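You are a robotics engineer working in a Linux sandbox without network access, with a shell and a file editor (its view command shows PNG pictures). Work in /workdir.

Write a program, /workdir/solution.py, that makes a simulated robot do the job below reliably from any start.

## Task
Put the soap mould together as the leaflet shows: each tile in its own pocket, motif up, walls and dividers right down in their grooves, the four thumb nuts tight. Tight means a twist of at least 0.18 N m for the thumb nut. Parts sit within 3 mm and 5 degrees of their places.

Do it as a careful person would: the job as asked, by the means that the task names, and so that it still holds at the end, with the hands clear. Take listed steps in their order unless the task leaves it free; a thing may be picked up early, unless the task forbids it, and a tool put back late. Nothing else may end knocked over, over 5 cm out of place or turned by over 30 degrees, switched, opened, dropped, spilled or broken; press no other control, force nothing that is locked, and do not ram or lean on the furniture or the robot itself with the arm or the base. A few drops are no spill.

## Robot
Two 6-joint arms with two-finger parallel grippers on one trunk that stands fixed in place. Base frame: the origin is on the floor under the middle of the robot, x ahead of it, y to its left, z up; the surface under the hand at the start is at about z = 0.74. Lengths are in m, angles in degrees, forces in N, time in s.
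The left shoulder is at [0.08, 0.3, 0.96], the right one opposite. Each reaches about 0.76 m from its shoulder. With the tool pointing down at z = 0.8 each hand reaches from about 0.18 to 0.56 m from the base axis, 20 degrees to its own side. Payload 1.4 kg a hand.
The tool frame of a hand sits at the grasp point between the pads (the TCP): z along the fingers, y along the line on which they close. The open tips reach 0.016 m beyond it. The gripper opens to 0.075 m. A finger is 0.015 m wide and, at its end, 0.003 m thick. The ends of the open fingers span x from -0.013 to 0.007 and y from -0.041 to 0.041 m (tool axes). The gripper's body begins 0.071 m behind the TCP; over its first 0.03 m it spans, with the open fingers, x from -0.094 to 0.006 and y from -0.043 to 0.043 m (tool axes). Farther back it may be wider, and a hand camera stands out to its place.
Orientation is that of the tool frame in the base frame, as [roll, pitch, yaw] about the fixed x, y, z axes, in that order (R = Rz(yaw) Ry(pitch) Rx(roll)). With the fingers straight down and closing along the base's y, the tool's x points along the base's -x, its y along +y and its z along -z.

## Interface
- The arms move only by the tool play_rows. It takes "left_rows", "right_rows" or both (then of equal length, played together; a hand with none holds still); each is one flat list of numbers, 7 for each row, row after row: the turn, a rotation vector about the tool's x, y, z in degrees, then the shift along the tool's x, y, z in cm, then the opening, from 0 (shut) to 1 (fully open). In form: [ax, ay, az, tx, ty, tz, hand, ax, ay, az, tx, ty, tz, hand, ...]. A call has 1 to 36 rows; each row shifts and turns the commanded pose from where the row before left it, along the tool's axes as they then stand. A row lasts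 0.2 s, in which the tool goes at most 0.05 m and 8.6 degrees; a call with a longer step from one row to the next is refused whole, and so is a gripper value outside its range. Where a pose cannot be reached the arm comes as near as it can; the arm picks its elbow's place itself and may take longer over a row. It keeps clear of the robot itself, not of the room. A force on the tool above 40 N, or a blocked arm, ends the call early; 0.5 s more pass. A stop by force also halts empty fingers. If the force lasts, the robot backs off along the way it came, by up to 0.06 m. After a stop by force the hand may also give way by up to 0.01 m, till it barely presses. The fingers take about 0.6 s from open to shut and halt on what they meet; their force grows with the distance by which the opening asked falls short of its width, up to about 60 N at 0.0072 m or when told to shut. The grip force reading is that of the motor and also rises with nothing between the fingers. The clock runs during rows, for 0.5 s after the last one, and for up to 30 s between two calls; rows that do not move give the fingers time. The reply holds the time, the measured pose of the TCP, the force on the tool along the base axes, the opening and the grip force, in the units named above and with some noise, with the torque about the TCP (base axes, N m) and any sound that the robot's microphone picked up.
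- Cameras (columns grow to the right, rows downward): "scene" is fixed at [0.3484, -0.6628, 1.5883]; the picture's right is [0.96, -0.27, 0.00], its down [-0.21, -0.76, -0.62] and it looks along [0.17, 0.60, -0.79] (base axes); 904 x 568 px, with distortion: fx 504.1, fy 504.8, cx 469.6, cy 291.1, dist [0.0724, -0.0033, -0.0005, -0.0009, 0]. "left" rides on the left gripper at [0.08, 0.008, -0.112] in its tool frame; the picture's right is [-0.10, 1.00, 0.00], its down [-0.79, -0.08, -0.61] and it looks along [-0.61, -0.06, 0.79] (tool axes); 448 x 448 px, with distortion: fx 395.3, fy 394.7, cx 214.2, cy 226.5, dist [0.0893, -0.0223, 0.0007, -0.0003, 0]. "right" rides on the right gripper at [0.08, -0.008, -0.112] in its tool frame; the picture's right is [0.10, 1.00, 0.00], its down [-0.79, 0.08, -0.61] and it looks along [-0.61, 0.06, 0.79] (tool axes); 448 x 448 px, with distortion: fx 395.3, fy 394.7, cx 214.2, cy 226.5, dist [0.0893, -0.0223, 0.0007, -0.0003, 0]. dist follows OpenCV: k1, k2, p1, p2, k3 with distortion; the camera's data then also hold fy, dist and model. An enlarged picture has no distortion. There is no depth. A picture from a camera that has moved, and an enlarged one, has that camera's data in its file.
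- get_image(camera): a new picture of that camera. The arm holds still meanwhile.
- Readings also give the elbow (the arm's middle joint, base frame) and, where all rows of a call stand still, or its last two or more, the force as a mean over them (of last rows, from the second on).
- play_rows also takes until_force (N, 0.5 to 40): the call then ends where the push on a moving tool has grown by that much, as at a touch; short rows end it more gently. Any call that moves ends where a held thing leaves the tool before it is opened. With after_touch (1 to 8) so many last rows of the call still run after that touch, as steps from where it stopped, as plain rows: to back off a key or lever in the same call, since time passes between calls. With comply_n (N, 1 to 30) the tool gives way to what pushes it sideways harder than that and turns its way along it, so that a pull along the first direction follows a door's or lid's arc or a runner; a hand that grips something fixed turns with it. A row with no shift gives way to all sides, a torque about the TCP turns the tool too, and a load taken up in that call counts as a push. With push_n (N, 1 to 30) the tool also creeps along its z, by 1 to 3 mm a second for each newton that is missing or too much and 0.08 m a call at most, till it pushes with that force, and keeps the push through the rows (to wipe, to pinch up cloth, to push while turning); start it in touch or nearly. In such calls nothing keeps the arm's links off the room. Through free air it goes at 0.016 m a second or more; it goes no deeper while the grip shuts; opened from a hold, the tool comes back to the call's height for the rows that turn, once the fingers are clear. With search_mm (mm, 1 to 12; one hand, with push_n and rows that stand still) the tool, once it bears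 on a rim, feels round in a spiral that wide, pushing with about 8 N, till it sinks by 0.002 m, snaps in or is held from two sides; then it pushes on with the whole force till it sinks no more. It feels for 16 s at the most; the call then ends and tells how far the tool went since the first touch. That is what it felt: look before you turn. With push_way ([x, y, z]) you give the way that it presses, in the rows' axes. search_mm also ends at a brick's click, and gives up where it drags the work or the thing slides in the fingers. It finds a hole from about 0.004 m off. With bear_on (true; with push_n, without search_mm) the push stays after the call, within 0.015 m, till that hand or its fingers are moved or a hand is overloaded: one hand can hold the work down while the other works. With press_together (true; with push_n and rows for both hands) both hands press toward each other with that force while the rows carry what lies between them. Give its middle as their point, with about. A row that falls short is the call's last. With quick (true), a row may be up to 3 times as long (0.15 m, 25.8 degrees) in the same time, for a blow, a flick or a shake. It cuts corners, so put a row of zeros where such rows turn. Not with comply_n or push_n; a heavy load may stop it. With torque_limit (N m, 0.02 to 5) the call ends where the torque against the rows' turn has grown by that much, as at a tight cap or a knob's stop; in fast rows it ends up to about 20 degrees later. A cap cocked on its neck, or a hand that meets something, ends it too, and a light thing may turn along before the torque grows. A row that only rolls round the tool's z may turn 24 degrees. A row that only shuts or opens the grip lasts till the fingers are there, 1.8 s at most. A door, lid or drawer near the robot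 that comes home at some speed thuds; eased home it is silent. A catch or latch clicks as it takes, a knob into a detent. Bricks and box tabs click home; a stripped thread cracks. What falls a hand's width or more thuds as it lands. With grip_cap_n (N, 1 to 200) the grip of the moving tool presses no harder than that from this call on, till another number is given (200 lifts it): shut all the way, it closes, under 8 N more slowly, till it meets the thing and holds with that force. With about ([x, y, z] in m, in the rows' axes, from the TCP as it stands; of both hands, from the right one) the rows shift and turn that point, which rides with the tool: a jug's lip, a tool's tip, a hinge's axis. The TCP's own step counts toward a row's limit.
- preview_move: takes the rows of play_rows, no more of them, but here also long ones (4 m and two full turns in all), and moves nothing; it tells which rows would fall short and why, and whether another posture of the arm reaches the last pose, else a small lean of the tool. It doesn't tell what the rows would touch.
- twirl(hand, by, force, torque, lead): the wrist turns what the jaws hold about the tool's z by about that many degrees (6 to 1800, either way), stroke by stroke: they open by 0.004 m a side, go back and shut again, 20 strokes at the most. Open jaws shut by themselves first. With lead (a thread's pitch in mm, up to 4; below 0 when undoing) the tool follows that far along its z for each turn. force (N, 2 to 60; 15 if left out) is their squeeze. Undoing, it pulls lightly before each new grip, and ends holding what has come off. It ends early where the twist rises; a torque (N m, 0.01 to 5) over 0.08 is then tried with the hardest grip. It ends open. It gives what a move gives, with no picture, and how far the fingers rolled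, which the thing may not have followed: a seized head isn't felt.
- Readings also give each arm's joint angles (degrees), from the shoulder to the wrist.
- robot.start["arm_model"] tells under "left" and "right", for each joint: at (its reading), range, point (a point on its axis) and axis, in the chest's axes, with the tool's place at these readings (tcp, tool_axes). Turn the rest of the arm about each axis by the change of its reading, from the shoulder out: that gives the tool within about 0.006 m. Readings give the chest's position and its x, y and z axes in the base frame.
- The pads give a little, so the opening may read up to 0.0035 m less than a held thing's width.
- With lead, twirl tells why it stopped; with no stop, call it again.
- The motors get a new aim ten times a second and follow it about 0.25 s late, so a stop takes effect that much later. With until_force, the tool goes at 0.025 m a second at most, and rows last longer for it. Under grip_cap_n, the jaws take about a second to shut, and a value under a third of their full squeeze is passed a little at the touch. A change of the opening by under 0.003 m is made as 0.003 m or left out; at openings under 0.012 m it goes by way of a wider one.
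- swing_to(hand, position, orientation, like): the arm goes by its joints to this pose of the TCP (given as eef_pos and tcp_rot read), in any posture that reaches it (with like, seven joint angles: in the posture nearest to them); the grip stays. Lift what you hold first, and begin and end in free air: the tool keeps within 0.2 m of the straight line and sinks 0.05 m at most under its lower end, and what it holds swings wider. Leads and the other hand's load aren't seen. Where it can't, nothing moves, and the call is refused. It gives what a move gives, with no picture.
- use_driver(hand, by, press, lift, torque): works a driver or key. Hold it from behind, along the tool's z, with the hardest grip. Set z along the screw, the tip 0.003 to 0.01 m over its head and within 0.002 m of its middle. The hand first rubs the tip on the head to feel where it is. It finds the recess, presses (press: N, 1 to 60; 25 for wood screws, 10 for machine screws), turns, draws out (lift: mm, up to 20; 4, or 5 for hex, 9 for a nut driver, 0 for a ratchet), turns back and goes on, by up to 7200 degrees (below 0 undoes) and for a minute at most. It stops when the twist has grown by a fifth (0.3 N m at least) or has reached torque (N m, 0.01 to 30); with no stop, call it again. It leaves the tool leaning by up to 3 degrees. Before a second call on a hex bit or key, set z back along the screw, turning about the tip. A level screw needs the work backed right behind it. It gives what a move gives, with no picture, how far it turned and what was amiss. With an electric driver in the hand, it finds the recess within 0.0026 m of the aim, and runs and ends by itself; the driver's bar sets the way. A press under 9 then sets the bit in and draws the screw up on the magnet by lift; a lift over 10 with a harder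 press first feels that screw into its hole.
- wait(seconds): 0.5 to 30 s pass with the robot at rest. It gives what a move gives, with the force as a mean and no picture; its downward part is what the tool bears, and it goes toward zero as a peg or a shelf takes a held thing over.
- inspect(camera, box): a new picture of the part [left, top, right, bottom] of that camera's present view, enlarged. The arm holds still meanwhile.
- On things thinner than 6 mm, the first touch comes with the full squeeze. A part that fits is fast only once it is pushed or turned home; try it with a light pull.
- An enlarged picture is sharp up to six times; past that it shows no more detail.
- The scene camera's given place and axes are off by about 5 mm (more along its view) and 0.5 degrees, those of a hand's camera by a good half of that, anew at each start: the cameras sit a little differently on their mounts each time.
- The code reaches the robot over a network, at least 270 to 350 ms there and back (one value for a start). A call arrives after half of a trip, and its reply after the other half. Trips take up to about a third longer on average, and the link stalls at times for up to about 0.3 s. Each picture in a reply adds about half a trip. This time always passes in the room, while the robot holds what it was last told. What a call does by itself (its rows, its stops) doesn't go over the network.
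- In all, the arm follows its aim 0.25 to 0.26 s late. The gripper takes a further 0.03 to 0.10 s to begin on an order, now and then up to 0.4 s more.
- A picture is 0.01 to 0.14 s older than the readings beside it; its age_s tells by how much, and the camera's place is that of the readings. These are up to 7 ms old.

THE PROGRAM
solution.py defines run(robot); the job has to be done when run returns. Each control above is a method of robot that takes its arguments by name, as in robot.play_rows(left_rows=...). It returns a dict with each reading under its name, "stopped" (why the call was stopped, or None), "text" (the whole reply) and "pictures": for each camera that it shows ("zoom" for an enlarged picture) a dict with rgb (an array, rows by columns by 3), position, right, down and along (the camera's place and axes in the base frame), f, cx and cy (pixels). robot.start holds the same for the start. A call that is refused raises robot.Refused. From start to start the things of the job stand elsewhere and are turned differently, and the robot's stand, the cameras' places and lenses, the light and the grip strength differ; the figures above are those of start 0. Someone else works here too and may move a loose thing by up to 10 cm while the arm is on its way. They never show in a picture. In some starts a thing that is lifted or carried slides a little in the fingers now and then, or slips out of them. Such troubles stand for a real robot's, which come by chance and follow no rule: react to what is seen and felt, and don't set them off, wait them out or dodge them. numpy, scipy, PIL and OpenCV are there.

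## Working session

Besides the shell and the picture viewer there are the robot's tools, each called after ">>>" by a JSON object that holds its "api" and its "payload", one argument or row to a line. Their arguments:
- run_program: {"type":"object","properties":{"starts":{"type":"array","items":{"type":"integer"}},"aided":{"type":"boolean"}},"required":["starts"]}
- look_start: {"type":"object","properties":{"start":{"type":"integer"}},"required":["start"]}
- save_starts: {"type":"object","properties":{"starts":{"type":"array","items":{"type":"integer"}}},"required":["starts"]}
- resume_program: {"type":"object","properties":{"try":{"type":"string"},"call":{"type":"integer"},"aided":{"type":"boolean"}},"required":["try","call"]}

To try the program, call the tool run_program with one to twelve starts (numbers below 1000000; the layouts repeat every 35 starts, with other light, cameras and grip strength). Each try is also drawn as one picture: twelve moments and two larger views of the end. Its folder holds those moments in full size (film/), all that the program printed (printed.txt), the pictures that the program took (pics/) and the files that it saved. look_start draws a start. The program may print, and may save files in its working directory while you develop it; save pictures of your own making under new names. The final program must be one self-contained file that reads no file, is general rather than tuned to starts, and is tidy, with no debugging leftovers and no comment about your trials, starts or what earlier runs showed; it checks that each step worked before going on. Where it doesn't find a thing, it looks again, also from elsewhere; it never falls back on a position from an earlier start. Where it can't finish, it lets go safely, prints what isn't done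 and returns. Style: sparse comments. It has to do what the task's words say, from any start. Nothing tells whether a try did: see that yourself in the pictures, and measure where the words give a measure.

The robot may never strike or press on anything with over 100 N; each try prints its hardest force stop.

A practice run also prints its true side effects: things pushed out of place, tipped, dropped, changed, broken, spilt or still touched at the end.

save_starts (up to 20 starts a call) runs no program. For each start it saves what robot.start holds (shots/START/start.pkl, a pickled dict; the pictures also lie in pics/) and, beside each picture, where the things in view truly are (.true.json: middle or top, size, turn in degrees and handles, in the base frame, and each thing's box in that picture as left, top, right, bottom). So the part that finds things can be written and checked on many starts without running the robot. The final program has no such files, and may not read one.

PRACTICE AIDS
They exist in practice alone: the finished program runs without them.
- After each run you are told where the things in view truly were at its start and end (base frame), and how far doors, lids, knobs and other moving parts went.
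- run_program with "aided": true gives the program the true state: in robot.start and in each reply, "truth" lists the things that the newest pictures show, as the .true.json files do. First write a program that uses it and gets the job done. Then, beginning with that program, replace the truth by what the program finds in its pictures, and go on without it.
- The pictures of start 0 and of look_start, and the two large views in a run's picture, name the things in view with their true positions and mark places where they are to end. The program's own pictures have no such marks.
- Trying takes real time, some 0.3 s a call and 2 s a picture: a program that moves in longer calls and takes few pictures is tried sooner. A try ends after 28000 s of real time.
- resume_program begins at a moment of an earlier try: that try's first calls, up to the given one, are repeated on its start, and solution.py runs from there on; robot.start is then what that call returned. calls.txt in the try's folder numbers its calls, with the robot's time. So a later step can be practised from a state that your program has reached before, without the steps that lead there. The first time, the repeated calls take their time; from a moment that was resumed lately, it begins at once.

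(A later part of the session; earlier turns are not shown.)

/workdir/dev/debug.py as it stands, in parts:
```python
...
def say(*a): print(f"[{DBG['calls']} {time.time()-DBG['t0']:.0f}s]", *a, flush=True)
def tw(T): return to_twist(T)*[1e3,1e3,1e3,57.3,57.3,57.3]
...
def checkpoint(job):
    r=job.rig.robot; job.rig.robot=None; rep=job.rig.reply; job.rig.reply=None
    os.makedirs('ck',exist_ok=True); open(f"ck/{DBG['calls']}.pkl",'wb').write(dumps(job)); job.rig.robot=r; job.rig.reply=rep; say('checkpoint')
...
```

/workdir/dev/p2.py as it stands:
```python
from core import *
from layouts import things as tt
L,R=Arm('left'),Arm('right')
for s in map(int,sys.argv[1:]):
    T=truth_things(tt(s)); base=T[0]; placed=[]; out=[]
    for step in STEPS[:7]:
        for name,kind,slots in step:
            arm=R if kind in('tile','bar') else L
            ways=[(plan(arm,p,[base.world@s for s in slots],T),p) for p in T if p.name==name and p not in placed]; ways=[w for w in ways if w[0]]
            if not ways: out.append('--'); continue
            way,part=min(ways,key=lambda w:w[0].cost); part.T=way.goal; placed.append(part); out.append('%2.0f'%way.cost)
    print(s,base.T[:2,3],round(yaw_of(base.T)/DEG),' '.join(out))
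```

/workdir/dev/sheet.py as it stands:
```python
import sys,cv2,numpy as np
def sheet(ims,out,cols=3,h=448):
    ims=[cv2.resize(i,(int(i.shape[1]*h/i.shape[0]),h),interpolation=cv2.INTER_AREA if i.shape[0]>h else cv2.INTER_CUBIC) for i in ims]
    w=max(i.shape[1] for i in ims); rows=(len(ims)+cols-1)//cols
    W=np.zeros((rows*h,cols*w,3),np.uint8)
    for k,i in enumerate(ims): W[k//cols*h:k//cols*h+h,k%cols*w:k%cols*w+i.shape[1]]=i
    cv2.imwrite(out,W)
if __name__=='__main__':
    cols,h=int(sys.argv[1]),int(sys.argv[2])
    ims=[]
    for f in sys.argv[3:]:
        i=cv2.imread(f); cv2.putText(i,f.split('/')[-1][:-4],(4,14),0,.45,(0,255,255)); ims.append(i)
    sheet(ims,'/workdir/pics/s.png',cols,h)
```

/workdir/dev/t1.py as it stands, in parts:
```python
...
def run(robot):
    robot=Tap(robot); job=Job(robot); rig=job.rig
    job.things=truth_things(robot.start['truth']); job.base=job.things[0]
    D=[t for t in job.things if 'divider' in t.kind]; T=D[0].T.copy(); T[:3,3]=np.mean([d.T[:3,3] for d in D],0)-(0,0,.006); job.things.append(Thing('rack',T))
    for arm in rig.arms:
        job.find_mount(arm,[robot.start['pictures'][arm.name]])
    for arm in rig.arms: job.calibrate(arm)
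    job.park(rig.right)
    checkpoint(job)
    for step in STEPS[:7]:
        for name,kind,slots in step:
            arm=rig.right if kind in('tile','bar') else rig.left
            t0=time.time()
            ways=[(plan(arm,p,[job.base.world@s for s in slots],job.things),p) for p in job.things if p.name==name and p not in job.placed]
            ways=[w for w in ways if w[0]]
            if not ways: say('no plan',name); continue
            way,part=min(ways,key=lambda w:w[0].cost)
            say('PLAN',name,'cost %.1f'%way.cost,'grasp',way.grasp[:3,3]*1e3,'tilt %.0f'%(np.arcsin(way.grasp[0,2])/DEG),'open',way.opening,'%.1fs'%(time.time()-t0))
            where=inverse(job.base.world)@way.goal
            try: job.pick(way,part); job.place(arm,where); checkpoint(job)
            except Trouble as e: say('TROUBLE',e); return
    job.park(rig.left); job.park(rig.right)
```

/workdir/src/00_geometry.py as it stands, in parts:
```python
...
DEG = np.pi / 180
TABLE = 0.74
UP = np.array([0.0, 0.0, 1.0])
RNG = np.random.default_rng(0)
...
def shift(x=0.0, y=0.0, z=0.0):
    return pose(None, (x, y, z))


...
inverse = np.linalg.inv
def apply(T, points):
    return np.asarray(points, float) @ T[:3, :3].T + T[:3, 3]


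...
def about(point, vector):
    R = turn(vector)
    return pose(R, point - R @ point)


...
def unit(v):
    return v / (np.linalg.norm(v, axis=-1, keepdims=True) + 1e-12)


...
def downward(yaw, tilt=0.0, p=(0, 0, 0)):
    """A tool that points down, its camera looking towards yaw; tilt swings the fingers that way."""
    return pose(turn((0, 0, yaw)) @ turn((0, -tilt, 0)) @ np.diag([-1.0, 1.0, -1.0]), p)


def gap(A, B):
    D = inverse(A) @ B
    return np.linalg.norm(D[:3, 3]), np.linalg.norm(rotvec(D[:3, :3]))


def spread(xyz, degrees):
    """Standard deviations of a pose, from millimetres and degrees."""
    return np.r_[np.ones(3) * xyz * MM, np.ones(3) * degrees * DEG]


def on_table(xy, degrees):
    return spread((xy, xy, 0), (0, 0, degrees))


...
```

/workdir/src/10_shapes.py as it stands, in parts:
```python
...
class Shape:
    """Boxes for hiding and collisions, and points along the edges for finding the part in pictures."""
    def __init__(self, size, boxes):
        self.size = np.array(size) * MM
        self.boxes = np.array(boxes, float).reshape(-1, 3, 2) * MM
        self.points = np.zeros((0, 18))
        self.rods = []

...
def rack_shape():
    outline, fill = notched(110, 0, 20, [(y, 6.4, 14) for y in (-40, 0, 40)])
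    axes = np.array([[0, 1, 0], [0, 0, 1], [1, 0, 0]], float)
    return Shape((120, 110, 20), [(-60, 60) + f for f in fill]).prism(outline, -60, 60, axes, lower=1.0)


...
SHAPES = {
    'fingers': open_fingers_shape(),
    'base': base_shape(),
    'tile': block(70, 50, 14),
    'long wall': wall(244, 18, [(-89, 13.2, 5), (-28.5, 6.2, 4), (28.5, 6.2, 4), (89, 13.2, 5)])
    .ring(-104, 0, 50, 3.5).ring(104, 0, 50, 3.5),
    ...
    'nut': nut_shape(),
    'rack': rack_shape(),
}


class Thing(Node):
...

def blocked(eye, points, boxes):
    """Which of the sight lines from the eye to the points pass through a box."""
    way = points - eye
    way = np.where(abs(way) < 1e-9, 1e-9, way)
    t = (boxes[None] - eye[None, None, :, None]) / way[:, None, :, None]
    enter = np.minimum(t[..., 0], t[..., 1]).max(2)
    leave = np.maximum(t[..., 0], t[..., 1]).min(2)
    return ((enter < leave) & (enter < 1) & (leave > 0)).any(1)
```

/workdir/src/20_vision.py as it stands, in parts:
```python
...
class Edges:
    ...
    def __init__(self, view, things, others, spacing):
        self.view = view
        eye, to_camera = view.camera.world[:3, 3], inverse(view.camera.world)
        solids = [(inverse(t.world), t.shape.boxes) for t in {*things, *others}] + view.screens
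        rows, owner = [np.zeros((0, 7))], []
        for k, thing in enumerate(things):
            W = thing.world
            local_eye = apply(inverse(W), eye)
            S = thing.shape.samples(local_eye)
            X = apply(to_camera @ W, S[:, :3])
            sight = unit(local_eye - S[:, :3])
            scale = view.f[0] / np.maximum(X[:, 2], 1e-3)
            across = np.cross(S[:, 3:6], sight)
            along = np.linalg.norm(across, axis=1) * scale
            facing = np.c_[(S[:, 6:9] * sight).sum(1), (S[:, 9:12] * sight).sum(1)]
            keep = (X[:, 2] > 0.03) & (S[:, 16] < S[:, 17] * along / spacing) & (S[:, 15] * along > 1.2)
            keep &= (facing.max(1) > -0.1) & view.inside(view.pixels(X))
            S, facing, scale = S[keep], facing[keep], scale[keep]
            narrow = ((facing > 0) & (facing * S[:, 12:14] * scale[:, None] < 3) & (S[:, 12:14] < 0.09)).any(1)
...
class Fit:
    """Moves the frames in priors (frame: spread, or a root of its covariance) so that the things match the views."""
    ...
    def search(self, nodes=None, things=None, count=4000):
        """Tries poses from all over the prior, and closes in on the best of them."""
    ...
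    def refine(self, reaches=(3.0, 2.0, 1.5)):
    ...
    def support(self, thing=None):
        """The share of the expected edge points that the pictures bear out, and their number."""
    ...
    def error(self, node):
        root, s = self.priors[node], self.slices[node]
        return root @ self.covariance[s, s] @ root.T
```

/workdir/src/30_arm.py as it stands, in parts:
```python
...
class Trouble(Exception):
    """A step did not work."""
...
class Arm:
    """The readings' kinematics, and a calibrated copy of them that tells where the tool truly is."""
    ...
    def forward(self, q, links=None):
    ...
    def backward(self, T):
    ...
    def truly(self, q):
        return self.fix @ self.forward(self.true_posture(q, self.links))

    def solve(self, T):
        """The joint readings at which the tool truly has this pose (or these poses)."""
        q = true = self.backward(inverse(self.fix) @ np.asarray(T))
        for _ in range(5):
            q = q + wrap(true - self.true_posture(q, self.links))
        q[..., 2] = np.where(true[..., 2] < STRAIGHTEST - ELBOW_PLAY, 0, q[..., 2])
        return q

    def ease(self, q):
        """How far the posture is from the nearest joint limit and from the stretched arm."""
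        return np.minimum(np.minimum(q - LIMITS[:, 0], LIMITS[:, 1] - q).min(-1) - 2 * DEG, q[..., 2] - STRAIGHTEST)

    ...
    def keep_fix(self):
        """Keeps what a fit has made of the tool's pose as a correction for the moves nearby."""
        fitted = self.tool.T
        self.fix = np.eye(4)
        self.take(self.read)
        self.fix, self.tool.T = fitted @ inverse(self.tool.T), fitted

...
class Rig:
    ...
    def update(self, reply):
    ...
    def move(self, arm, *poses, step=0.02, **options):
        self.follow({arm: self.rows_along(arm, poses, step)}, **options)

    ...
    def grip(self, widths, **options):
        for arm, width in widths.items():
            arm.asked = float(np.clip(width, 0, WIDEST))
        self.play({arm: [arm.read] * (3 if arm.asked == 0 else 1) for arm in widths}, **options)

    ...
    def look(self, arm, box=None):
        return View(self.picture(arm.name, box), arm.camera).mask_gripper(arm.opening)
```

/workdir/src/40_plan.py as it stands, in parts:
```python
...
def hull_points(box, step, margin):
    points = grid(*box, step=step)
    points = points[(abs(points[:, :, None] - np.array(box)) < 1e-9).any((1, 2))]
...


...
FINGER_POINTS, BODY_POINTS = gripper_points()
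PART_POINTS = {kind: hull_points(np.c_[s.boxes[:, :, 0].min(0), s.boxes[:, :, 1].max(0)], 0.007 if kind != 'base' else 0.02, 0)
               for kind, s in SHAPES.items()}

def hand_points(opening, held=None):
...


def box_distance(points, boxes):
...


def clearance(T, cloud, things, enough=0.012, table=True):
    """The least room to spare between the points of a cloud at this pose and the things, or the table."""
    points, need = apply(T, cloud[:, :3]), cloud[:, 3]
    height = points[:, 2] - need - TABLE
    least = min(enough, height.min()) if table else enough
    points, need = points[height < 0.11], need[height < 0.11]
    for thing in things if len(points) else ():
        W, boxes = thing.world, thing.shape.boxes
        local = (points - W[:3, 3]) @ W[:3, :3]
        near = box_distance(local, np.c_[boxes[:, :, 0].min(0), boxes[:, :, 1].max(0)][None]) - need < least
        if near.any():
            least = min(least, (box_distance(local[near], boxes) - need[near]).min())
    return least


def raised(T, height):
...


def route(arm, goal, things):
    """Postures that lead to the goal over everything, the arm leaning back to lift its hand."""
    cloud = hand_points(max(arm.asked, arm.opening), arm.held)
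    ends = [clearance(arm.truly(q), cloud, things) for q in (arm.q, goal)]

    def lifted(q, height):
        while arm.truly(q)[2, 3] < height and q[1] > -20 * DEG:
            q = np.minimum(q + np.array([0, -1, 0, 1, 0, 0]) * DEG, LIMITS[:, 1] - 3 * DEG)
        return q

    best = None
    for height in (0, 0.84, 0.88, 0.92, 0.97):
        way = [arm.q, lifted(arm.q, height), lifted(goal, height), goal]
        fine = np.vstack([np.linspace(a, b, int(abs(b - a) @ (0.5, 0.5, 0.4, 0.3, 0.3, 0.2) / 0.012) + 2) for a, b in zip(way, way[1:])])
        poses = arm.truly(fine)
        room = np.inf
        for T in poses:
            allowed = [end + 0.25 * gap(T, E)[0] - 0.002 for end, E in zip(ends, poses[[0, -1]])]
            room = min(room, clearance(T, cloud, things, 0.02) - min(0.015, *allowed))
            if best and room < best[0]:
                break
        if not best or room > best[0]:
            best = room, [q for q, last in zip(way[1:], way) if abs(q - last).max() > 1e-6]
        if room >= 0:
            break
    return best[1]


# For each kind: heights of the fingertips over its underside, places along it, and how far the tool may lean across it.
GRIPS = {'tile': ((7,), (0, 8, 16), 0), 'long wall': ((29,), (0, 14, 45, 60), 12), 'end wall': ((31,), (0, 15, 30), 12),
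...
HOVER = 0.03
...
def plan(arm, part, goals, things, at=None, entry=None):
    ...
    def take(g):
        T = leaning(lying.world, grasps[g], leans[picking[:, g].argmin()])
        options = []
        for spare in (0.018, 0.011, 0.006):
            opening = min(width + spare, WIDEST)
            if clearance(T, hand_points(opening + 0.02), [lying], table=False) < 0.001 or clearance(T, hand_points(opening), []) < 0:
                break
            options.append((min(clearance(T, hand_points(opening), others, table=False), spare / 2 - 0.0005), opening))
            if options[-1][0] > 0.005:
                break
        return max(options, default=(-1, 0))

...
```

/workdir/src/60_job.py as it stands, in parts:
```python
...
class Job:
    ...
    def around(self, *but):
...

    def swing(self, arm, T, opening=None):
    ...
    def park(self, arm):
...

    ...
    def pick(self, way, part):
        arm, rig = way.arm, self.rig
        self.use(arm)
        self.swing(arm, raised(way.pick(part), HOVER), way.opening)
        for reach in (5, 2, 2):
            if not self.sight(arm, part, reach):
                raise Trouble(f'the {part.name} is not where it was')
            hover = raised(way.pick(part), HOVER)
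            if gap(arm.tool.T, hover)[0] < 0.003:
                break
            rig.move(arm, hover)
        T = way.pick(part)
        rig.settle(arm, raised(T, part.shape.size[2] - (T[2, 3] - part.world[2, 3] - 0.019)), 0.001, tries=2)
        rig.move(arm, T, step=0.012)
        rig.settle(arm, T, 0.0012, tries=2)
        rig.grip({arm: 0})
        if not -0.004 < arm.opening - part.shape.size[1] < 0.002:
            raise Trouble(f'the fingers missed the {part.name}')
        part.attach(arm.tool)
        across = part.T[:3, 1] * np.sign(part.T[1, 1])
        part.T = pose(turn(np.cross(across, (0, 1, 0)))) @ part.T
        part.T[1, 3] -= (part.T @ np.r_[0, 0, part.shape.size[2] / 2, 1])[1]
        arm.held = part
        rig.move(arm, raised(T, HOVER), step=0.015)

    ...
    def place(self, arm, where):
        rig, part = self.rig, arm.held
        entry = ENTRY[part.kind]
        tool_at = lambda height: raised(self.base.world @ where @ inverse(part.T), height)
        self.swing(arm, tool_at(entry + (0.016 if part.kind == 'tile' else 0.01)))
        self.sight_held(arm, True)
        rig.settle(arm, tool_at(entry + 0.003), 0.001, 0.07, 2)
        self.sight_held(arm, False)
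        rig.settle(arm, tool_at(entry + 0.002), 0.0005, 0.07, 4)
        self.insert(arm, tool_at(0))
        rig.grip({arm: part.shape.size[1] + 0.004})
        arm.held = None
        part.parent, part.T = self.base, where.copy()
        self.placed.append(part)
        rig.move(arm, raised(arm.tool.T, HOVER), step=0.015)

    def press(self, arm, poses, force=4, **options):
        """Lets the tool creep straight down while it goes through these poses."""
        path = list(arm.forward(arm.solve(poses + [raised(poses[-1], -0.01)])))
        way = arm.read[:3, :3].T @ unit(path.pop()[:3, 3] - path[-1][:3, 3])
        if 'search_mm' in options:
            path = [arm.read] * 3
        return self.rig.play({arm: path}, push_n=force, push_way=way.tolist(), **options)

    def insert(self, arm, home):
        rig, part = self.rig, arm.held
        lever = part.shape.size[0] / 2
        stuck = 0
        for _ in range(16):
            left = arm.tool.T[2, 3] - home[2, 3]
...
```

```bash
cd /workdir && cat > dev/d1.py <<'EOF'
from core import *
import re
arm=Arm('right'); rows=[]
for l in open('/workdir/runs/015_start7/printed.txt'):
    m=re.match(r'(-0\.\d+) (0\.\d+) (-?\d+) (-?\d+) ik ok till (\S+) (.*)',l)
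    if not m: continue
    y,z,yaw,tilt=map(float,m.groups()[:4]); t=m.group(6)
    k=re.search(r'row (\d+): the arm would meet the robot.s body; short by (\S+) m',t)
    if k:
        x=0.41-0.01*int(k.group(1))+float(k.group(2)); T=downward(np.arctan2(y+0.3,0.2)+yaw*DEG,tilt*DEG,(x,y,z))
        c=hand_points(0.075); P=apply(T,c[:,:3]); sel=(P[:,2]<0.895+c[:,3])&(P[:,2]>0.84)
        P2=P[sel]; i=(P2[:,0]-c[sel,3]).argmin()
        print(y,z,yaw,tilt,'x %.3f'%x,'nearest',P2[i],c[sel,3][i],'q',(arm.backward(T)/DEG).round())
    else: print(y,z,yaw,tilt,t[:110])
EOF
cd dev && python d1.py
```

```text
-0.3 0.765 0.0 0.0 x 0.206 nearest [ 0.109 -0.32   0.898] 0.008 q [  0.   9. 154.  17.  90.   0.]
-0.3 0.765 0.0 30.0 x 0.314 nearest [ 0.184 -0.32   0.844] 0.008 q [  0.   9. 159. -17.  90.   0.]
-0.3 0.765 0.0 -25.0 every row is in reach
-0.3 0.765 60.0 0.0 x 0.222 nearest [ 0.156 -0.374  0.898] 0.008 q [ 12.   8. 154.  17.  90. -48.]
-0.3 0.765 90.0 0.0 x 0.227 nearest [ 0.179 -0.205  0.865] 0.008 q [ 15.   5. 158.  17.  90. -75.]
-0.3 0.765 -90.0 0.0 x 0.227 nearest [ 0.179 -0.395  0.865] 0.008 q [-15.   5. 158.  17.  90.  75.]
-0.3 0.765 110.0 0.0 x 0.255 nearest [ 0.177 -0.227  0.865] 0.008 q [ 13.   8. 155.  17.  90. -97.]
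-0.3 0.765 110.0 25.0 right hand would fall short: row 12, 13, 14, 15, 16, 17, 18, 19, 20, 21, 22, 23, 24, 25 (row 12: joint 6 at it
-0.3 0.765 -110.0 -25.0 x 0.254 nearest [ 0.21  -0.421  0.937] 0.045 q [-34.  20. 154.  12.  66.  75.]
-0.3 0.83 0.0 0.0 x 0.229 nearest [ 0.223 -0.348  0.89 ] 0.008 q [  0.  -2. 143.  39.  90.   0.]
-0.3 0.83 0.0 30.0 x 0.255 nearest [ 0.104 -0.32   0.897] 0.008 q [  0. -27. 163.  14.  90.   0.]
-0.3 0.83 0.0 -25.0 x 0.178 nearest [ 0.178 -0.263  0.845] 0.00165 q [  0.  15. 136.  54.  90.   0.]
-0.3 0.83 60.0 0.0 x 0.212 nearest [ 0.152 -0.273  0.887] 0.003 q [ 12. -10. 150.  40.  90. -48.]
-0.3 0.83 90.0 0.0 x 0.216 nearest [ 0.151 -0.204  0.887] 0.003 q [ 16. -14. 153.  41.  90. -74.]
-0.3 0.83 -90.0 0.0 x 0.216 nearest [ 0.151 -0.396  0.887] 0.003 q [-16. -14. 153.  41.  90.  74.]
-0.3 0.83 110.0 0.0 x 0.227 nearest [ 0.133 -0.232  0.887] 0.003 q [ 15. -15. 154.  41.  90. -95.]
-0.3 0.83 110.0 25.0 right hand would fall short: row 12, 13, 14, 15, 16, 17, 18, 19, 20, 21, 22, 23, 24, 25 (row 12: joint 6 at it
-0.3 0.83 -110.0 -25.0 x 0.260 nearest [ 0.161 -0.382  0.841] 0.003 q [-33.   3. 149.  34.  66.  76.]Traceback (most recent call last):
  File "/workdir/dev/d1.py", line 12, in <module>
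    P2=P[sel]; i=(P2[:,0]-c[sel,3]).argmin()
                 ~~~~~~~~~~~~~~~~~~~~~~~~~^^
ValueError: attempt to get argmin of an empty sequence
```

```bash
cd /workdir && python - <<'EOF'
import re
p='src/10_shapes.py'; s=open(p).read()
s=s.replace("""    'rack': rack_shape(),
}""","""    'rack': rack_shape(),
    'deck': Shape((0, 0, 0), [(-200, 190, -475, 475, 50, 140), (-20, 140, 220, 380, 140, 330), (-20, 140, -380, -220, 140, 330)]),
}""")
s=s.replace("""        self.points = np.zeros((0, 18))
""","""        self.hull = np.c_[self.boxes[:, :, 0].min(0), self.boxes[:, :, 1].max(0)][None]
        self.points = np.zeros((0, 18))
""")
s=s.replace("""def blocked(eye""","""DECK = Thing('deck', shift(z=TABLE))


def blocked(eye""")
open(p,'w').write(s)
p='src/20_vision.py'; s=open(p).read()
s=s.replace("for t in {*things, *others}] + view.screens","for t in {*things, *others, DECK}] + view.screens")
open(p,'w').write(s)
p='src/40_plan.py'; s=open(p).read()
s=s.replace("""PART_POINTS = {kind: hull_points(np.c_[s.boxes[:, :, 0].min(0), s.boxes[:, :, 1].max(0)], 0.007 if kind != 'base' else 0.02, 0)
               for kind, s in SHAPES.items()}""","""PART_POINTS = {kind: hull_points(s.hull[0], 0.007 if kind != 'base' else 0.02, 0) for kind, s in SHAPES.items() if kind != 'deck'}""")
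s=s.replace("""    points, need = points[height < 0.11], need[height < 0.11]
""","""    least = min(least, (box_distance(points - TABLE * UP, DECK.shape.boxes) - need).min())
    points, need = points[height < 0.11], need[height < 0.11]
""")
s=s.replace("""        W, boxes = thing.world, thing.shape.boxes
        local = (points - W[:3, 3]) @ W[:3, :3]
        near = box_distance(local, np.c_[boxes[:, :, 0].min(0), boxes[:, :, 1].max(0)][None]) - need < least
        if near.any():
            least = min(least, (box_distance(local[near], boxes) - need[near]).min())""","""        W = thing.world
        local = (points - W[:3, 3]) @ W[:3, :3]
        near = box_distance(local, thing.shape.hull) - need < least
        if near.any():
            least = min(least, (box_distance(local[near], thing.shape.boxes) - need[near]).min())""")
a=s.index("def route("); b=s.index("# For each kind")
s=s[:a]+'''def lifted(arm, q, height):
    """A posture with the tool that high over the same spot, leaning outwards as far as the reach asks for."""
    T = arm.truly(q)
    if T[2, 3] >= height:
        return q
    T[2, 3] = height
    across = np.cross(unit((T[:3, 3] - arm.foot) * (1, 1, 0)), UP)
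    leans = np.r_[0:60:3, -3:-30:-3] * DEG
    postures = arm.solve([about(T[:3, 3], across * lean) @ T for lean in leans])
    return postures[(np.minimum(arm.ease(postures), min(arm.ease(q), 3 * DEG)) - 0.02 * abs(leans)).argmax()]


def route(arm, goal, things):
    """Postures that lead to the goal by the lowest way over everything."""
    cloud = hand_points(max(arm.asked, arm.opening), arm.held)
    ends = [clearance(arm.truly(q), cloud, things) for q in (arm.q, goal)]
    best = None
    for height in TABLE + np.array([0.05, 0.075, 0.1, 0.125, 0.15, 0.18, 0.21, 0.25]):
        way = [arm.q, lifted(arm, arm.q, height), lifted(arm, goal, height), goal]
        fine = np.vstack([np.linspace(a, b, int(abs(b - a) @ (0.5, 0.5, 0.4, 0.3, 0.3, 0.2) / 0.012) + 2)
                          for a, b in zip(way, way[1:])])
        poses = arm.truly(fine)
        room = np.inf
        for T in RNG.permutation(poses):
            allowed = [end + 0.25 * gap(T, E)[0] - 0.002 for end, E in zip(ends, poses[[0, -1]])]
            room = min(room, clearance(T, cloud, things, 0.02) - min(0.015, *allowed))
            if best and room < best[0]:
                break
        if not best or room > best[0]:
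            best = room, [q for q, last in zip(way[1:], way) if abs(q - last).max() > 1e-6]
        if room >= 0:
            break
    return best[1]


'''+s[b:]
s=s.replace("""        options = []
        for spare in""","""        options, eye = [], (raised(T, HOVER) @ arm.camera.T)[:3, 3]
        hidden = blocked(eye - TABLE * UP, (T[:3, 3] - (0.03, 0, TABLE))[None], DECK.shape.boxes)[0]
        for spare in () if hidden else""")
open(p,'w').write(s)

p='src/60_job.py'; s=open(p).read()
s=s.replace("""        rig.grip({arm: 0})
        if not""","""        if gap(arm.tool.T, T)[0] > 0.004:
            raise Trouble(f'the hand does not get down to the {part.name}')
        rig.grip({arm: 0})
        if not""")
s=s.replace("""        rig.move(arm, raised(arm.tool.T, HOVER), step=0.015)

    def press""","""        rig.move(arm, raised(arm.tool.T, HOVER), step=0.015)
        self.check(arm, part, where)

    def check(self, arm, part, where):
        view = self.rig.look(arm)
        mould = [self.base] + self.placed
        priors = {t: on_table(0.4, 0.15) for t in self.placed}
        priors.update({part: spread((1.5, 1.5, 3), 2), self.base: on_table(2, 0.7), arm.tool: spread(1, 0.2)})
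        fit = Fit([view], mould, priors, self.around(), spacing=3)
        fit.search([self.base, arm.tool], mould, 2000).search([part], [part], 3000).refine()
        say('  CHECK', part.name, '%.2f/%d' % fit.support(part), tw(inverse(where) @ part.T).round(1), 'sd', (np.sqrt(np.diag(fit.error(part))) * [1e3, 1e3, 1e3, 57, 57, 57]).round(1))
        part.T = where.copy()
        arm.keep_fix()

    def press""")
open(p,'w').write(s)
EOF
grep -n "for spare" src/40_plan.py; python dev/build.py dev/debug.py dev/t1.py; cd dev; time python p2.py 7 24 30 14 0 1 20 21 33
```

```text
167:        for spare in () if hidden else (0.018, 0.011, 0.006):
7 [ 0.427 -0.029] 86  0  0  1  1 -- --  1 --  0  2  0  1  1  2  1
24 [0.411 0.028] -79 --  0  1  1 --  5  1 --  1  0  0  1  1  1  5
30 [0.411 0.027] -92 --  0  1  1 -- --  2 --  0  0  0  1  1  1 --
14 [0.458 0.078] -89  3  0  7  2 --  3  2  0  0  0  1  4 --  1 11
0 [0.473 0.01 ] -91  1  0  4  2  1  1  7  0  2  0  0  3 --  1 --
1 [ 0.468 -0.07 ] -98  0  0  2  2  2  1 --  0  4  0  3  3 --  1 --
20 [0.569 0.03 ] -95  5  2 --  5 --  2 --  1  4  1 -- -- -- -- --
21 [0.54  0.039] -91  4  1 10  4 --  1 --  0  3  0 12 -- --  6 --
33 [0.475 0.037] -98 --  0  4  1  4  1 --  0  1  0  0  2 --  1 --
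real	0m5.644s
user	0m5.709s
sys	0m0.024s
```

```bash
cd /workdir && python - <<'EOF'
p='src/10_shapes.py'; s=open(p).read()
s=s.replace("(-200, 190, -475, 475, 50, 140), (-20, 140, 220, 380, 140, 330), (-20, 140, -380, -220, 140, 330)","(-200, 176, -465, 465, 50, 126), (-20, 120, 235, 365, 126, 330), (-20, 120, -365, -235, 126, 330)")
open(p,'w').write(s)
p='src/40_plan.py'; s=open(p).read()
s=s.replace("""        options, eye = [], (raised(T, HOVER) @ arm.camera.T)[:3, 3]
        hidden = blocked(eye - TABLE * UP, (T[:3, 3] - (0.03, 0, TABLE))[None], DECK.shape.boxes)[0]
        for spare in () if hidden else (0.018, 0.011, 0.006):""","""        if clearance(arm.forward(arm.solve(T)), hand_points(width + 0.018), [], table=False) < 0:
            return -1, 0
        options = []
        for spare in (0.018, 0.011, 0.006):""")
s=s.replace("""def route(arm""","""def lookout(arm, T):
    \"\"\"A pose near this one from which the robot's deck does not hide what is under the hand.\"\"\"
    spot = np.r_[T[0, 3] - 0.03, T[1, 3], 0]
    poses = np.array([about(T[:3, 3], (0, lean * DEG, 0)) @ T for lean in range(0, 31, 5)])
    for pose_, ease in zip(poses, arm.ease(arm.solve(poses))):
        if ease > 0 and not blocked((pose_ @ arm.camera.T)[:3, 3] - TABLE * UP, spot[None], DECK.shape.boxes)[0]:
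            return pose_
    return T


def route(arm""")
open(p,'w').write(s)
p='src/60_job.py'; s=open(p).read()
s=s.replace("self.swing(arm, raised(way.pick(part), HOVER), way.opening)","self.swing(arm, lookout(arm, raised(way.pick(part), HOVER)), way.opening)")
s=s.replace("hover = raised(way.pick(part), HOVER)\n","hover = lookout(arm, raised(way.pick(part), HOVER))\n")
open(p,'w').write(s)
p='dev/t1.py'; s=open(p).read()
s=s.replace("except Trouble as e: say('TROUBLE',e); return","except Trouble as e:\n                say('TROUBLE',e)\n                if arm.held: return\n                rig.grip({arm:way.opening}); rig.move(arm,raised(arm.tool.T,.03))")
s=s.replace("job.park(rig.left); job.park(rig.right)","job.park(rig.left); job.park(rig.right); checkpoint(job); print('\\n'*1500)")
open(p,'w').write(s)
EOF
python dev/build.py dev/debug.py dev/t1.py; cd dev; python p2.py 7 24 30 14 0 1 33 10 22 8
```

```text
7 [ 0.427 -0.029] 86  0  0  1  1 -- --  0  4  0  2  0  1  1  2  1
24 [0.411 0.028] -79 --  0  1  1  5  2  1  7  1  0  0  1  1  1  5
30 [0.411 0.027] -92 --  0  1  1 --  1  2 --  0  0  0  1  1  1 --
14 [0.458 0.078] -89  2  0  7  2 --  1  2  0  0  0  1  4 --  1 11
0 [0.473 0.01 ] -91  1  0  4  2  1  1  7  0  2  0  0  3 --  1 --
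1 [ 0.468 -0.07 ] -98  0  0  2  2  1  1 --  0  4  0  3  3 --  1 --
33 [0.475 0.037] -98 --  0  4  1  4  1 --  0  1  0  0  2 --  1 --
10 [ 0.449 -0.017] -97 --  0  1  1  2 --  8  2  2  0  0  1  1  1 --
22 [0.506 0.093] -105 --  4 --  2 --  4 --  0  0  0  1  1  1  1 --
8 [ 0.46  -0.046] 86  0  0  1  1 -- --  2 --  0  3  1  1  2  2 --
```

>>> {"api": "run_program", "payload": {
  "starts": [7,24,0],
  "aided": true
}}

```text
start 7: the program ran to its end; ended at 334 s after 171 calls; force stops 0; side effects: sm end1 is still touched; picture: runs/016_start7/film.png
truly, at the start (base frame, m): mould base middle [0.427, -0.029, 0.786], turned 86.0 degrees; pink motif tile middle [0.367, -0.356, 0.747], turned -97.0 degrees; yellow motif tile middle [0.283, -0.449, 0.747], turned 12.0 degrees; teal motif tile middle [0.362, -0.235, 0.747], turned 142.0 degrees; purple motif tile middle [0.256, -0.26, 0.747], turned 57.0 degrees; orange motif tile middle [0.365, -0.543, 0.747], turned -110.0 degrees; blue motif tile middle [0.266, -0.356, 0.747], turned -93.0 degrees; long wall middle [0.248, 0.221, 0.765], turned -91.0 degrees; end wall middle [0.347, 0.213, 0.765], turned 96.0 degrees; cross divider middle [0.501, 0.212, 0.771], turned -93.0 degrees; clamp bar middle [0.45, -0.286, 0.745], turned -85.0 degrees; long wall middle [0.29, 0.22, 0.765], turned 92.0 degrees; end wall middle [0.404, 0.215, 0.765], turned -100.0 degrees; cross divider middle [0.541, 0.21, 0.771], turned -93.0 degrees; clamp bar middle [0.62, -0.4, 0.745], turned 5.0 degrees; long divider middle [0.461, 0.214, 0.771], turned -93.0 degrees
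truly, at the end (base frame, m): mould base middle [0.427, -0.029, 0.786], turned 86.0 degrees; pink motif tile middle [0.385, -0.084, 0.762], turned -94.0 degrees; yellow motif tile middle [0.389, -0.026, 0.762], turned 87.0 degrees; teal motif tile middle [0.392, 0.03, 0.762], turned 86.0 degrees; purple motif tile middle [0.256, -0.26, 0.747], turned 57.0 degrees; orange motif tile middle [0.3, -0.536, 0.747], turned -110.0 degrees; blue motif tile middle [0.266, -0.356, 0.747], turned -93.0 degrees; long wall middle [0.343, -0.023, 0.785], turned -93.0 degrees; end wall middle [0.347, 0.213, 0.765], turned 96.0 degrees; cross divider middle [0.501, 0.212, 0.771], turned -93.0 degrees; clamp bar middle [0.45, -0.286, 0.745], turned -85.0 degrees; long wall middle [0.509, -0.033, 0.785], turned 86.0 degrees; end wall middle [0.424, 0.062, 0.812], turned 176.0 degrees; cross divider middle [0.541, 0.21, 0.771], turned -93.0 degrees; clamp bar middle [0.62, -0.4, 0.745], turned 5.0 degrees; long divider middle [0.461, 0.214, 0.771], turned -93.0 degrees
0s] play_rows TEXT ['t: 290.1', "left joints allow a turn about the tool's z of: [150.0, -90.0]", 'the left tool went since the first touch: [0.0015, 0.0, -0.0075]', 'stopped in row 3 (left hand): it sank and bears again, or is held from two sides; the commanded pose is now the measured one']
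[162 300s]   play left 3 pos [434.5   58.82 825.64] off [ 1.2 -0.6 -6.9] [-0.3  0.1  0.1] F [2.5, -1.3, 3.3] w 11.5
[162 300s]    insert end wall stuck 1 left 17.2 [-1.1  1.6 17.2  0.3 -0.   0. ]
[163 305s]   play left 7 pos [433.88  59.62 825.39] off [ 0.44 -0.59 -0.18] [-0.5 -0.1  0. ] F [2.0, -1.6, 3.7] w 11.5
[163 305s]    insert end wall stuck 0 left 16.9 [-0.6  1.  17.   0.5  0.1  0. ]
[164 348s] play_rows TEXT ['t: 309.7', "left joints allow a turn about the tool's z of: [150.0, -90.0]", 'the left tool went since the first touch: [0.0, 0.0005, 0.0007]']
[164 348s]   play left 3 pos [435.43  62.1  825.78] off [1.6 2.5 0.4] [ 0.  -0.6 -0.3] F [-6.0, 1.6, 2.9] w 11.5
[164 348s]    insert end wall stuck 1 left 17.3 [-2.4 -1.7 17.4  0.4  0.7 -0.3]
[165 357s]   play left 13 pos [435.8   60.27 826.16] off [2.34 0.11 0.37] [ 0.2 -0.4  0.6] F [1.0, -1.3, 7.0] w 11.5
[165 357s]    insert end wall stuck 2 left 17.7 [-2.6 -0.4 17.7 -0.2  0.4  0.6]
[166 365s]   play left 13 pos [434.96  60.62 825.55] off [ 1.54  0.41 -0.6 ] [ 0.1 -0.8 -0.1] F [-0.7, 0.1, 3.1] w 11.5
[166 365s]    insert end wall stuck 3 left 17.1 [-2.1 -0.7 17.1 -0.2  0.8 -0.1]
[167 375s]   play left 13 pos [435.62  59.79 826.09] off [ 2.14 -0.39  0.51] [ 0.3 -0.2 -0. ] F [3.4, -1.8, 5.3] w 11.5
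[167 375s]    insert end wall stuck 4 left 17.6 [-2.3  0.  17.6 -0.3  0.2 -0. ]
[168 384s]   play left 13 pos [433.9   59.83 825.79] off [ 0.44 -0.39 -0.23] [-0.4 -0.2  0.2] F [1.8, -0.8, 6.4] w 11.5
[168 384s]    insert end wall stuck 5 left 17.3 [-0.7  0.7 17.4  0.4  0.3  0.2]
[169 393s]   play left 13 pos [433.72  60.11 826.16] off [ 0.24 -0.09  0.37] [-0.1  0.  -0.1] F [3.0, -1.1, 6.0] w 11.5
[169 393s]    insert end wall stuck 6 left 17.7 [-0.2  0.2 17.7  0.1 -0.  -0.1]
[170 403s]   play left 13 pos [432.4   60.14 826.03] off [-1.06 -0.09 -0.11] [-0.1 -0.2  0. ] F [1.6, -1.1, 5.5] w 11.5
[170 403s]    insert end wall stuck 7 left 17.6 [ 0.9  0.2 17.6  0.1  0.2  0. ]
[171 412s]   play left 13 pos [433.34  60.81 826.13] off [-0.16  0.61  0.03] [ 0.3  0.2 -0.5] F [-2.9, 1.0, 3.5] w 11.5
[171 412s]    insert end wall stuck 8 left 17.7 [ 0.4 -0.8 17.7 -0.3 -0.2 -0.5]
[171 412s] TROUBLE the end wall does not go home

start 24: the program ran to its end; ended at 526 s after 272 calls; force stops 0; side effects: sm spine is still touched; picture: runs/016_start24/film.png
truly, at the start (base frame, m): mould base middle [0.411, 0.028, 0.786], turned -79.0 degrees; pink motif tile middle [0.367, -0.293, 0.747], turned -78.0 degrees; yellow motif tile middle [0.246, -0.431, 0.747], turned 57.0 degrees; teal motif tile middle [0.376, -0.21, 0.747], turned 103.0 degrees; purple motif tile middle [0.269, -0.195, 0.747], turned 116.0 degrees; orange motif tile middle [0.406, -0.485, 0.747], turned -80.0 degrees; blue motif tile middle [0.263, -0.307, 0.747], turned -101.0 degrees; long wall middle [0.23, 0.346, 0.765], turned -90.0 degrees; end wall middle [0.341, 0.325, 0.765], turned 79.0 degrees; cross divider middle [0.501, 0.289, 0.771], turned -118.0 degrees; clamp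 bar middle [0.503, -0.26, 0.745], turned -82.0 degrees; long wall middle [0.291, 0.318, 0.765], turned 92.0 degrees; end wall middle [0.389, 0.344, 0.765], turned -87.0 degrees; cross divider middle [0.537, 0.27, 0.771], turned -118.0 degrees; clamp bar middle [0.592, -0.073, 0.745], turned -97.0 degrees; long divider middle [0.466, 0.307, 0.771], turned -118.0 degrees
truly, at the end (base frame, m): mould base middle [0.411, 0.028, 0.786], turned -79.0 degrees; pink motif tile middle [0.437, 0.092, 0.762], turned -79.0 degrees; yellow motif tile middle [0.246, -0.431, 0.747], turned 57.0 degrees; teal motif tile middle [0.461, -0.02, 0.762], turned 101.0 degrees; purple motif tile middle [0.363, 0.076, 0.762], turned 101.0 degrees; orange motif tile middle [0.373, 0.021, 0.762], turned -79.0 degrees; blue motif tile middle [0.384, -0.035, 0.762], turned -79.0 degrees; long wall middle [0.329, 0.012, 0.785], turned -78.0 degrees; end wall middle [0.429, -0.059, 0.785], turned 12.0 degrees; cross divider middle [0.502, 0.288, 0.771], turned -118.0 degrees; long wall middle [0.493, 0.045, 0.785], turned 101.0 degrees; end wall middle [0.393, 0.116, 0.785], turned -168.0 degrees; cross divider middle [0.537, 0.27, 0.771], turned -118.0 degrees; clamp bar middle [0.592, -0.073, 0.745], turned -97.0 degrees; long divider middle [0.409, 0.035, 0.811], turned 101.0 degrees; thumb nut middle [0.223, 0.134, 0.747], turned 148.0 degrees
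]
[264 674s]   play left 7 pos [410.42  33.04 840.99] off [0.11 1.43 0.97] [ 0.6 -0.6 -0.1] F [-1.3, -1.4, 4.7] w 4.0
[264 674s]    insert long divider stuck 0 left 27.9 [ 1.8 -1.  27.8 -0.7 -0.5 -0.1]
[265 692s] STOPPED play_rows stopped in row 3 (left hand): it sank and bears again, or is held from two sides; the commanded pose is now the measured one
[265 692s] play_rows TEXT ['t: 489.4', "left joints allow a turn about the tool's z of: [80.0, -160.0]", 'the left tool went since the first touch: [0.0004, -0.0012, -0.0063]', 'stopped in row 3 (left hand): it sank and bears again, or is held from two sides; the commanded pose is now the measured one']
[265 692s]   play left 3 pos [410.8   31.69 835.48] off [ 0.4 -1.4 -5.5] [-0.4 -0.1  0.2] F [1.9, -2.3, 2.4] w 4.0
[265 692s]    insert long divider stuck 1 left 22.4 [ 0.  -1.1 22.3 -0.7 -0.1  0.1]
[266 698s]   play left 7 pos [411.23  32.1  834.76] off [ 0.92  0.47 -0.73] [ 0.  -0.2  0.2] F [-0.8, 0.0, 3.9] w 4.0
[266 698s]    insert long divider stuck 0 left 21.6 [ 0.3 -1.2 21.6 -0.2  0.   0.2]
[267 753s] play_rows TEXT ['t: 508.7', "left joints allow a turn about the tool's z of: [80.0, -160.0]", 'the left tool went since the first touch: [-0.0002, 0.0003, -0.0001]']
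[267 753s]   play left 3 pos [410.89  32.95 834.34] off [-0.3  0.8 -0.4] [-0.9 -0.1  0.4] F [-2.3, 0.9, 4.4] w 4.0
[267 753s]    insert long divider stuck 1 left 21.2 [ 0.3 -0.9 21.3 -0.1  0.9  0.6]
[268 763s]   play left 13 pos [410.4   30.91 835.34] off [ 0.12 -0.72  1.01] [-0.4 -0.2 -0.4] F [1.6, -0.3, 5.3] w 4.0
[268 763s]    insert long divider stuck 2 left 22.2 [-1.1  0.  22.2 -0.1  0.4 -0.4]
[269 771s]   play left 13 pos [410.23  31.1  835.43] off [-0.08 -0.53  0.11] [-0.1  0.1  0.1] F [2.1, -2.0, 6.3] w 4.0
[269 771s]    insert long divider stuck 3 left 22.3 [-0.6  0.3 22.3  0.1  0.1  0.1]
[270 781s]   play left 13 pos [410.53  31.71 835.46] off [0.22 0.07 0.02] [-0.1 -0.1  0.1] F [2.6, -2.0, 5.6] w 4.0
[270 781s]    insert long divider stuck 4 left 22.3 [-0.1 -0.3 22.3 -0.1  0.1  0.1]
[271 791s]   play left 13 pos [411.75  32.66 835.9 ] off [1.42 1.07 0.39] [ 0.4 -0.3 -0.3] F [3.0, -1.9, 5.6] w 4.0
[271 791s]    insert long divider stuck 5 left 22.8 [ 1.1 -1.9 22.7 -0.4 -0.4 -0.3]
[272 801s]   play left 13 pos [410.03  31.81 835.43] off [-0.28  0.17 -0.45] [-0.   0.1  0.2] F [1.4, -1.5, 7.5] w 4.0
[272 801s]    insert long divider stuck 6 left 22.3 [ 0.2  0.3 22.3  0.1  0.   0.2]
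[272 801s] TROUBLE the long divider does not go home

start 0: the program crashed; ended at 267 s after 173 calls; force stops 0; side effects: sm side1 is still touched; picture: runs/016_start0/film.png
truly, at the start (base frame, m): mould base middle [0.473, 0.01, 0.786], turned -91.0 degrees; pink motif tile middle [0.427, -0.271, 0.747], turned -91.0 degrees; yellow motif tile middle [0.348, -0.412, 0.747], turned 116.0 degrees; teal motif tile middle [0.441, -0.185, 0.747], turned 20.0 degrees; purple motif tile middle [0.351, -0.167, 0.747], turned -99.0 degrees; orange motif tile middle [0.467, -0.384, 0.747], turned -172.0 degrees; blue motif tile middle [0.33, -0.288, 0.747], turned -3.0 degrees; long wall middle [0.342, 0.332, 0.765], turned -92.0 degrees; end wall middle [0.45, 0.329, 0.765], turned 86.0 degrees; cross divider middle [0.592, 0.322, 0.771], turned -95.0 degrees; clamp bar middle [0.564, -0.263, 0.745], turned -89.0 degrees; long wall middle [0.399, 0.298, 0.765], turned 87.0 degrees; end wall middle [0.494, 0.348, 0.765], turned -97.0 degrees; cross divider middle [0.632, 0.319, 0.771], turned -95.0 degrees; clamp bar middle [0.672, -0.072, 0.745], turned 79.0 degrees; long divider middle [0.553, 0.325, 0.771], turned -95.0 degrees
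truly, at the end (base frame, m): mould base middle [0.473, 0.01, 0.786], turned -91.0 degrees; pink motif tile middle [0.512, 0.067, 0.762], turned -91.0 degrees; yellow motif tile middle [0.511, 0.01, 0.762], turned 89.0 degrees; teal motif tile middle [0.511, -0.047, 0.762], turned -91.0 degrees; purple motif tile middle [0.435, 0.068, 0.762], turned -90.0 degrees; orange motif tile middle [0.434, 0.011, 0.762], turned -91.0 degrees; blue motif tile middle [0.435, -0.046, 0.764], turned 89.0 degrees; long wall middle [0.342, 0.332, 0.765], turned -92.0 degrees; end wall middle [0.45, 0.329, 0.765], turned 86.0 degrees; clamp bar middle [0.564, -0.263, 0.745], turned -89.0 degrees; long wall middle [0.558, 0.008, 0.862], turned 89.0 degrees; end wall middle [0.494, 0.348, 0.765], turned -97.0 degrees; clamp bar middle [0.672, -0.072, 0.745], turned 79.0 degrees; long divider middle [0.553, 0.325, 0.771], turned -95.0 degrees; thumb nut middle [0.323, 0.171, 0.747], turned 120.0 degrees; thumb nut middle [0.315, 0.123, 0.747], turned -75.0 degrees
.1  0.   0.   0.   0.1] [-0.3 -0.3  0.1 -0.  -0.   0. ]
[154 186s]   CHECK blue 0.96/184 [-2.7  0.2  1.1 -0.7  3.9 -0. ] sd [0.1 0.1 0.2 0.3 0.2 0.1]
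[154 186s] checkpoint
[154 186s] PLAN long wall cost 6.1 grasp [51.01  0.   45.28] tilt -20 open 0.036000000000000004 0.1s
[157 190s]  fit sight 0.87/513 long wall 0.92/146 [-1.5 -0.5  0.   0.   0.   0.3]|end wall 0.88/129 [ 1.2  0.1  0.   0.   0.  -0.4]|long wall 0.84/168 [ 1.2 -0.1  0.   0.   0.  -0.3] [ 1.2 -0.2 -1.9  0.2  0.2  0. ]
[159 191s]  fit sight 0.86/515 long wall 0.92/146 [ 0.2 -0.   0.   0.   0.  -0.1]|end wall 0.90/127 [-0.9 -0.2  0.   0.   0.   0.1]|long wall 0.78/167 [-0.1 -0.1  0.   0.   0.   0.1] [ 0.4  0.2  0.  -0.1  0.2  0. ]
[166 204s]  fit sight_held 0.88/357 long wall 0.74/88 [ 0.5 -0.   0.1 -0.1 -0.  -0. ]|base 0.90/106 [-0.1  4.2  0.   0.   0.   0. ] [-0.3  0.6  0.8  0.2  0.3  0.1]
[168 206s]  fit sight_held 0.87/374 long wall 0.72/87 [ 0.1  0.1 -0.4 -0.1  0.2 -0.1]|base 0.90/108 [-1.1  0.5  0.   0.   0.   0.1] [ 0.4  0.1 -0.7 -0.   0.1 -0. ]
Traceback (most recent call last):
  File "solution.py", line 1258, in run
    try: job.pick(way,part); job.place(arm,where); checkpoint(job)
                             ~~~~~~~~~^^^^^^^^^^^
  File "solution.py", line 1119, in place
    self.insert(arm, tool_at(0))
    ~~~~~~~~~~~^^^^^^^^^^^^^^^^^
  File "solution.py", line 1160, in insert
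    self.press(arm, poses if stuck else poses[:7])
    ~~~~~~~~~~^^^^^^^^^^^^^^^^^^^^^^^^^^^^^^^^^^^^
  File "solution.py", line 1144, in press
    return self.rig.play({arm: path}, push_n=force, push_way=way.tolist(), **options)
           ~~~~~~~~~~~~~^^^^^^^^^^^^^^^^^^^^^^^^^^^^^^^^^^^^^^^^^^^^^^^^^^^^^^^^^^^^^
  File "solution.py", line 1207, in play
    r=_play(self,paths,**o)
  File "solution.py", line 703, in play
    stopped = self.update(self.robot.play_rows(**rows, **options))['stopped']
                          ~~~~~~~~~~~~~~~~~~~~^^^^^^^^^^^^^^^^^^^
  File "solution.py", line 1178, in call
    r=getattr(s._r,name)(**k); DBG['calls']+=1
Refused: row 1 steps farther than a row can; nothing moved
```

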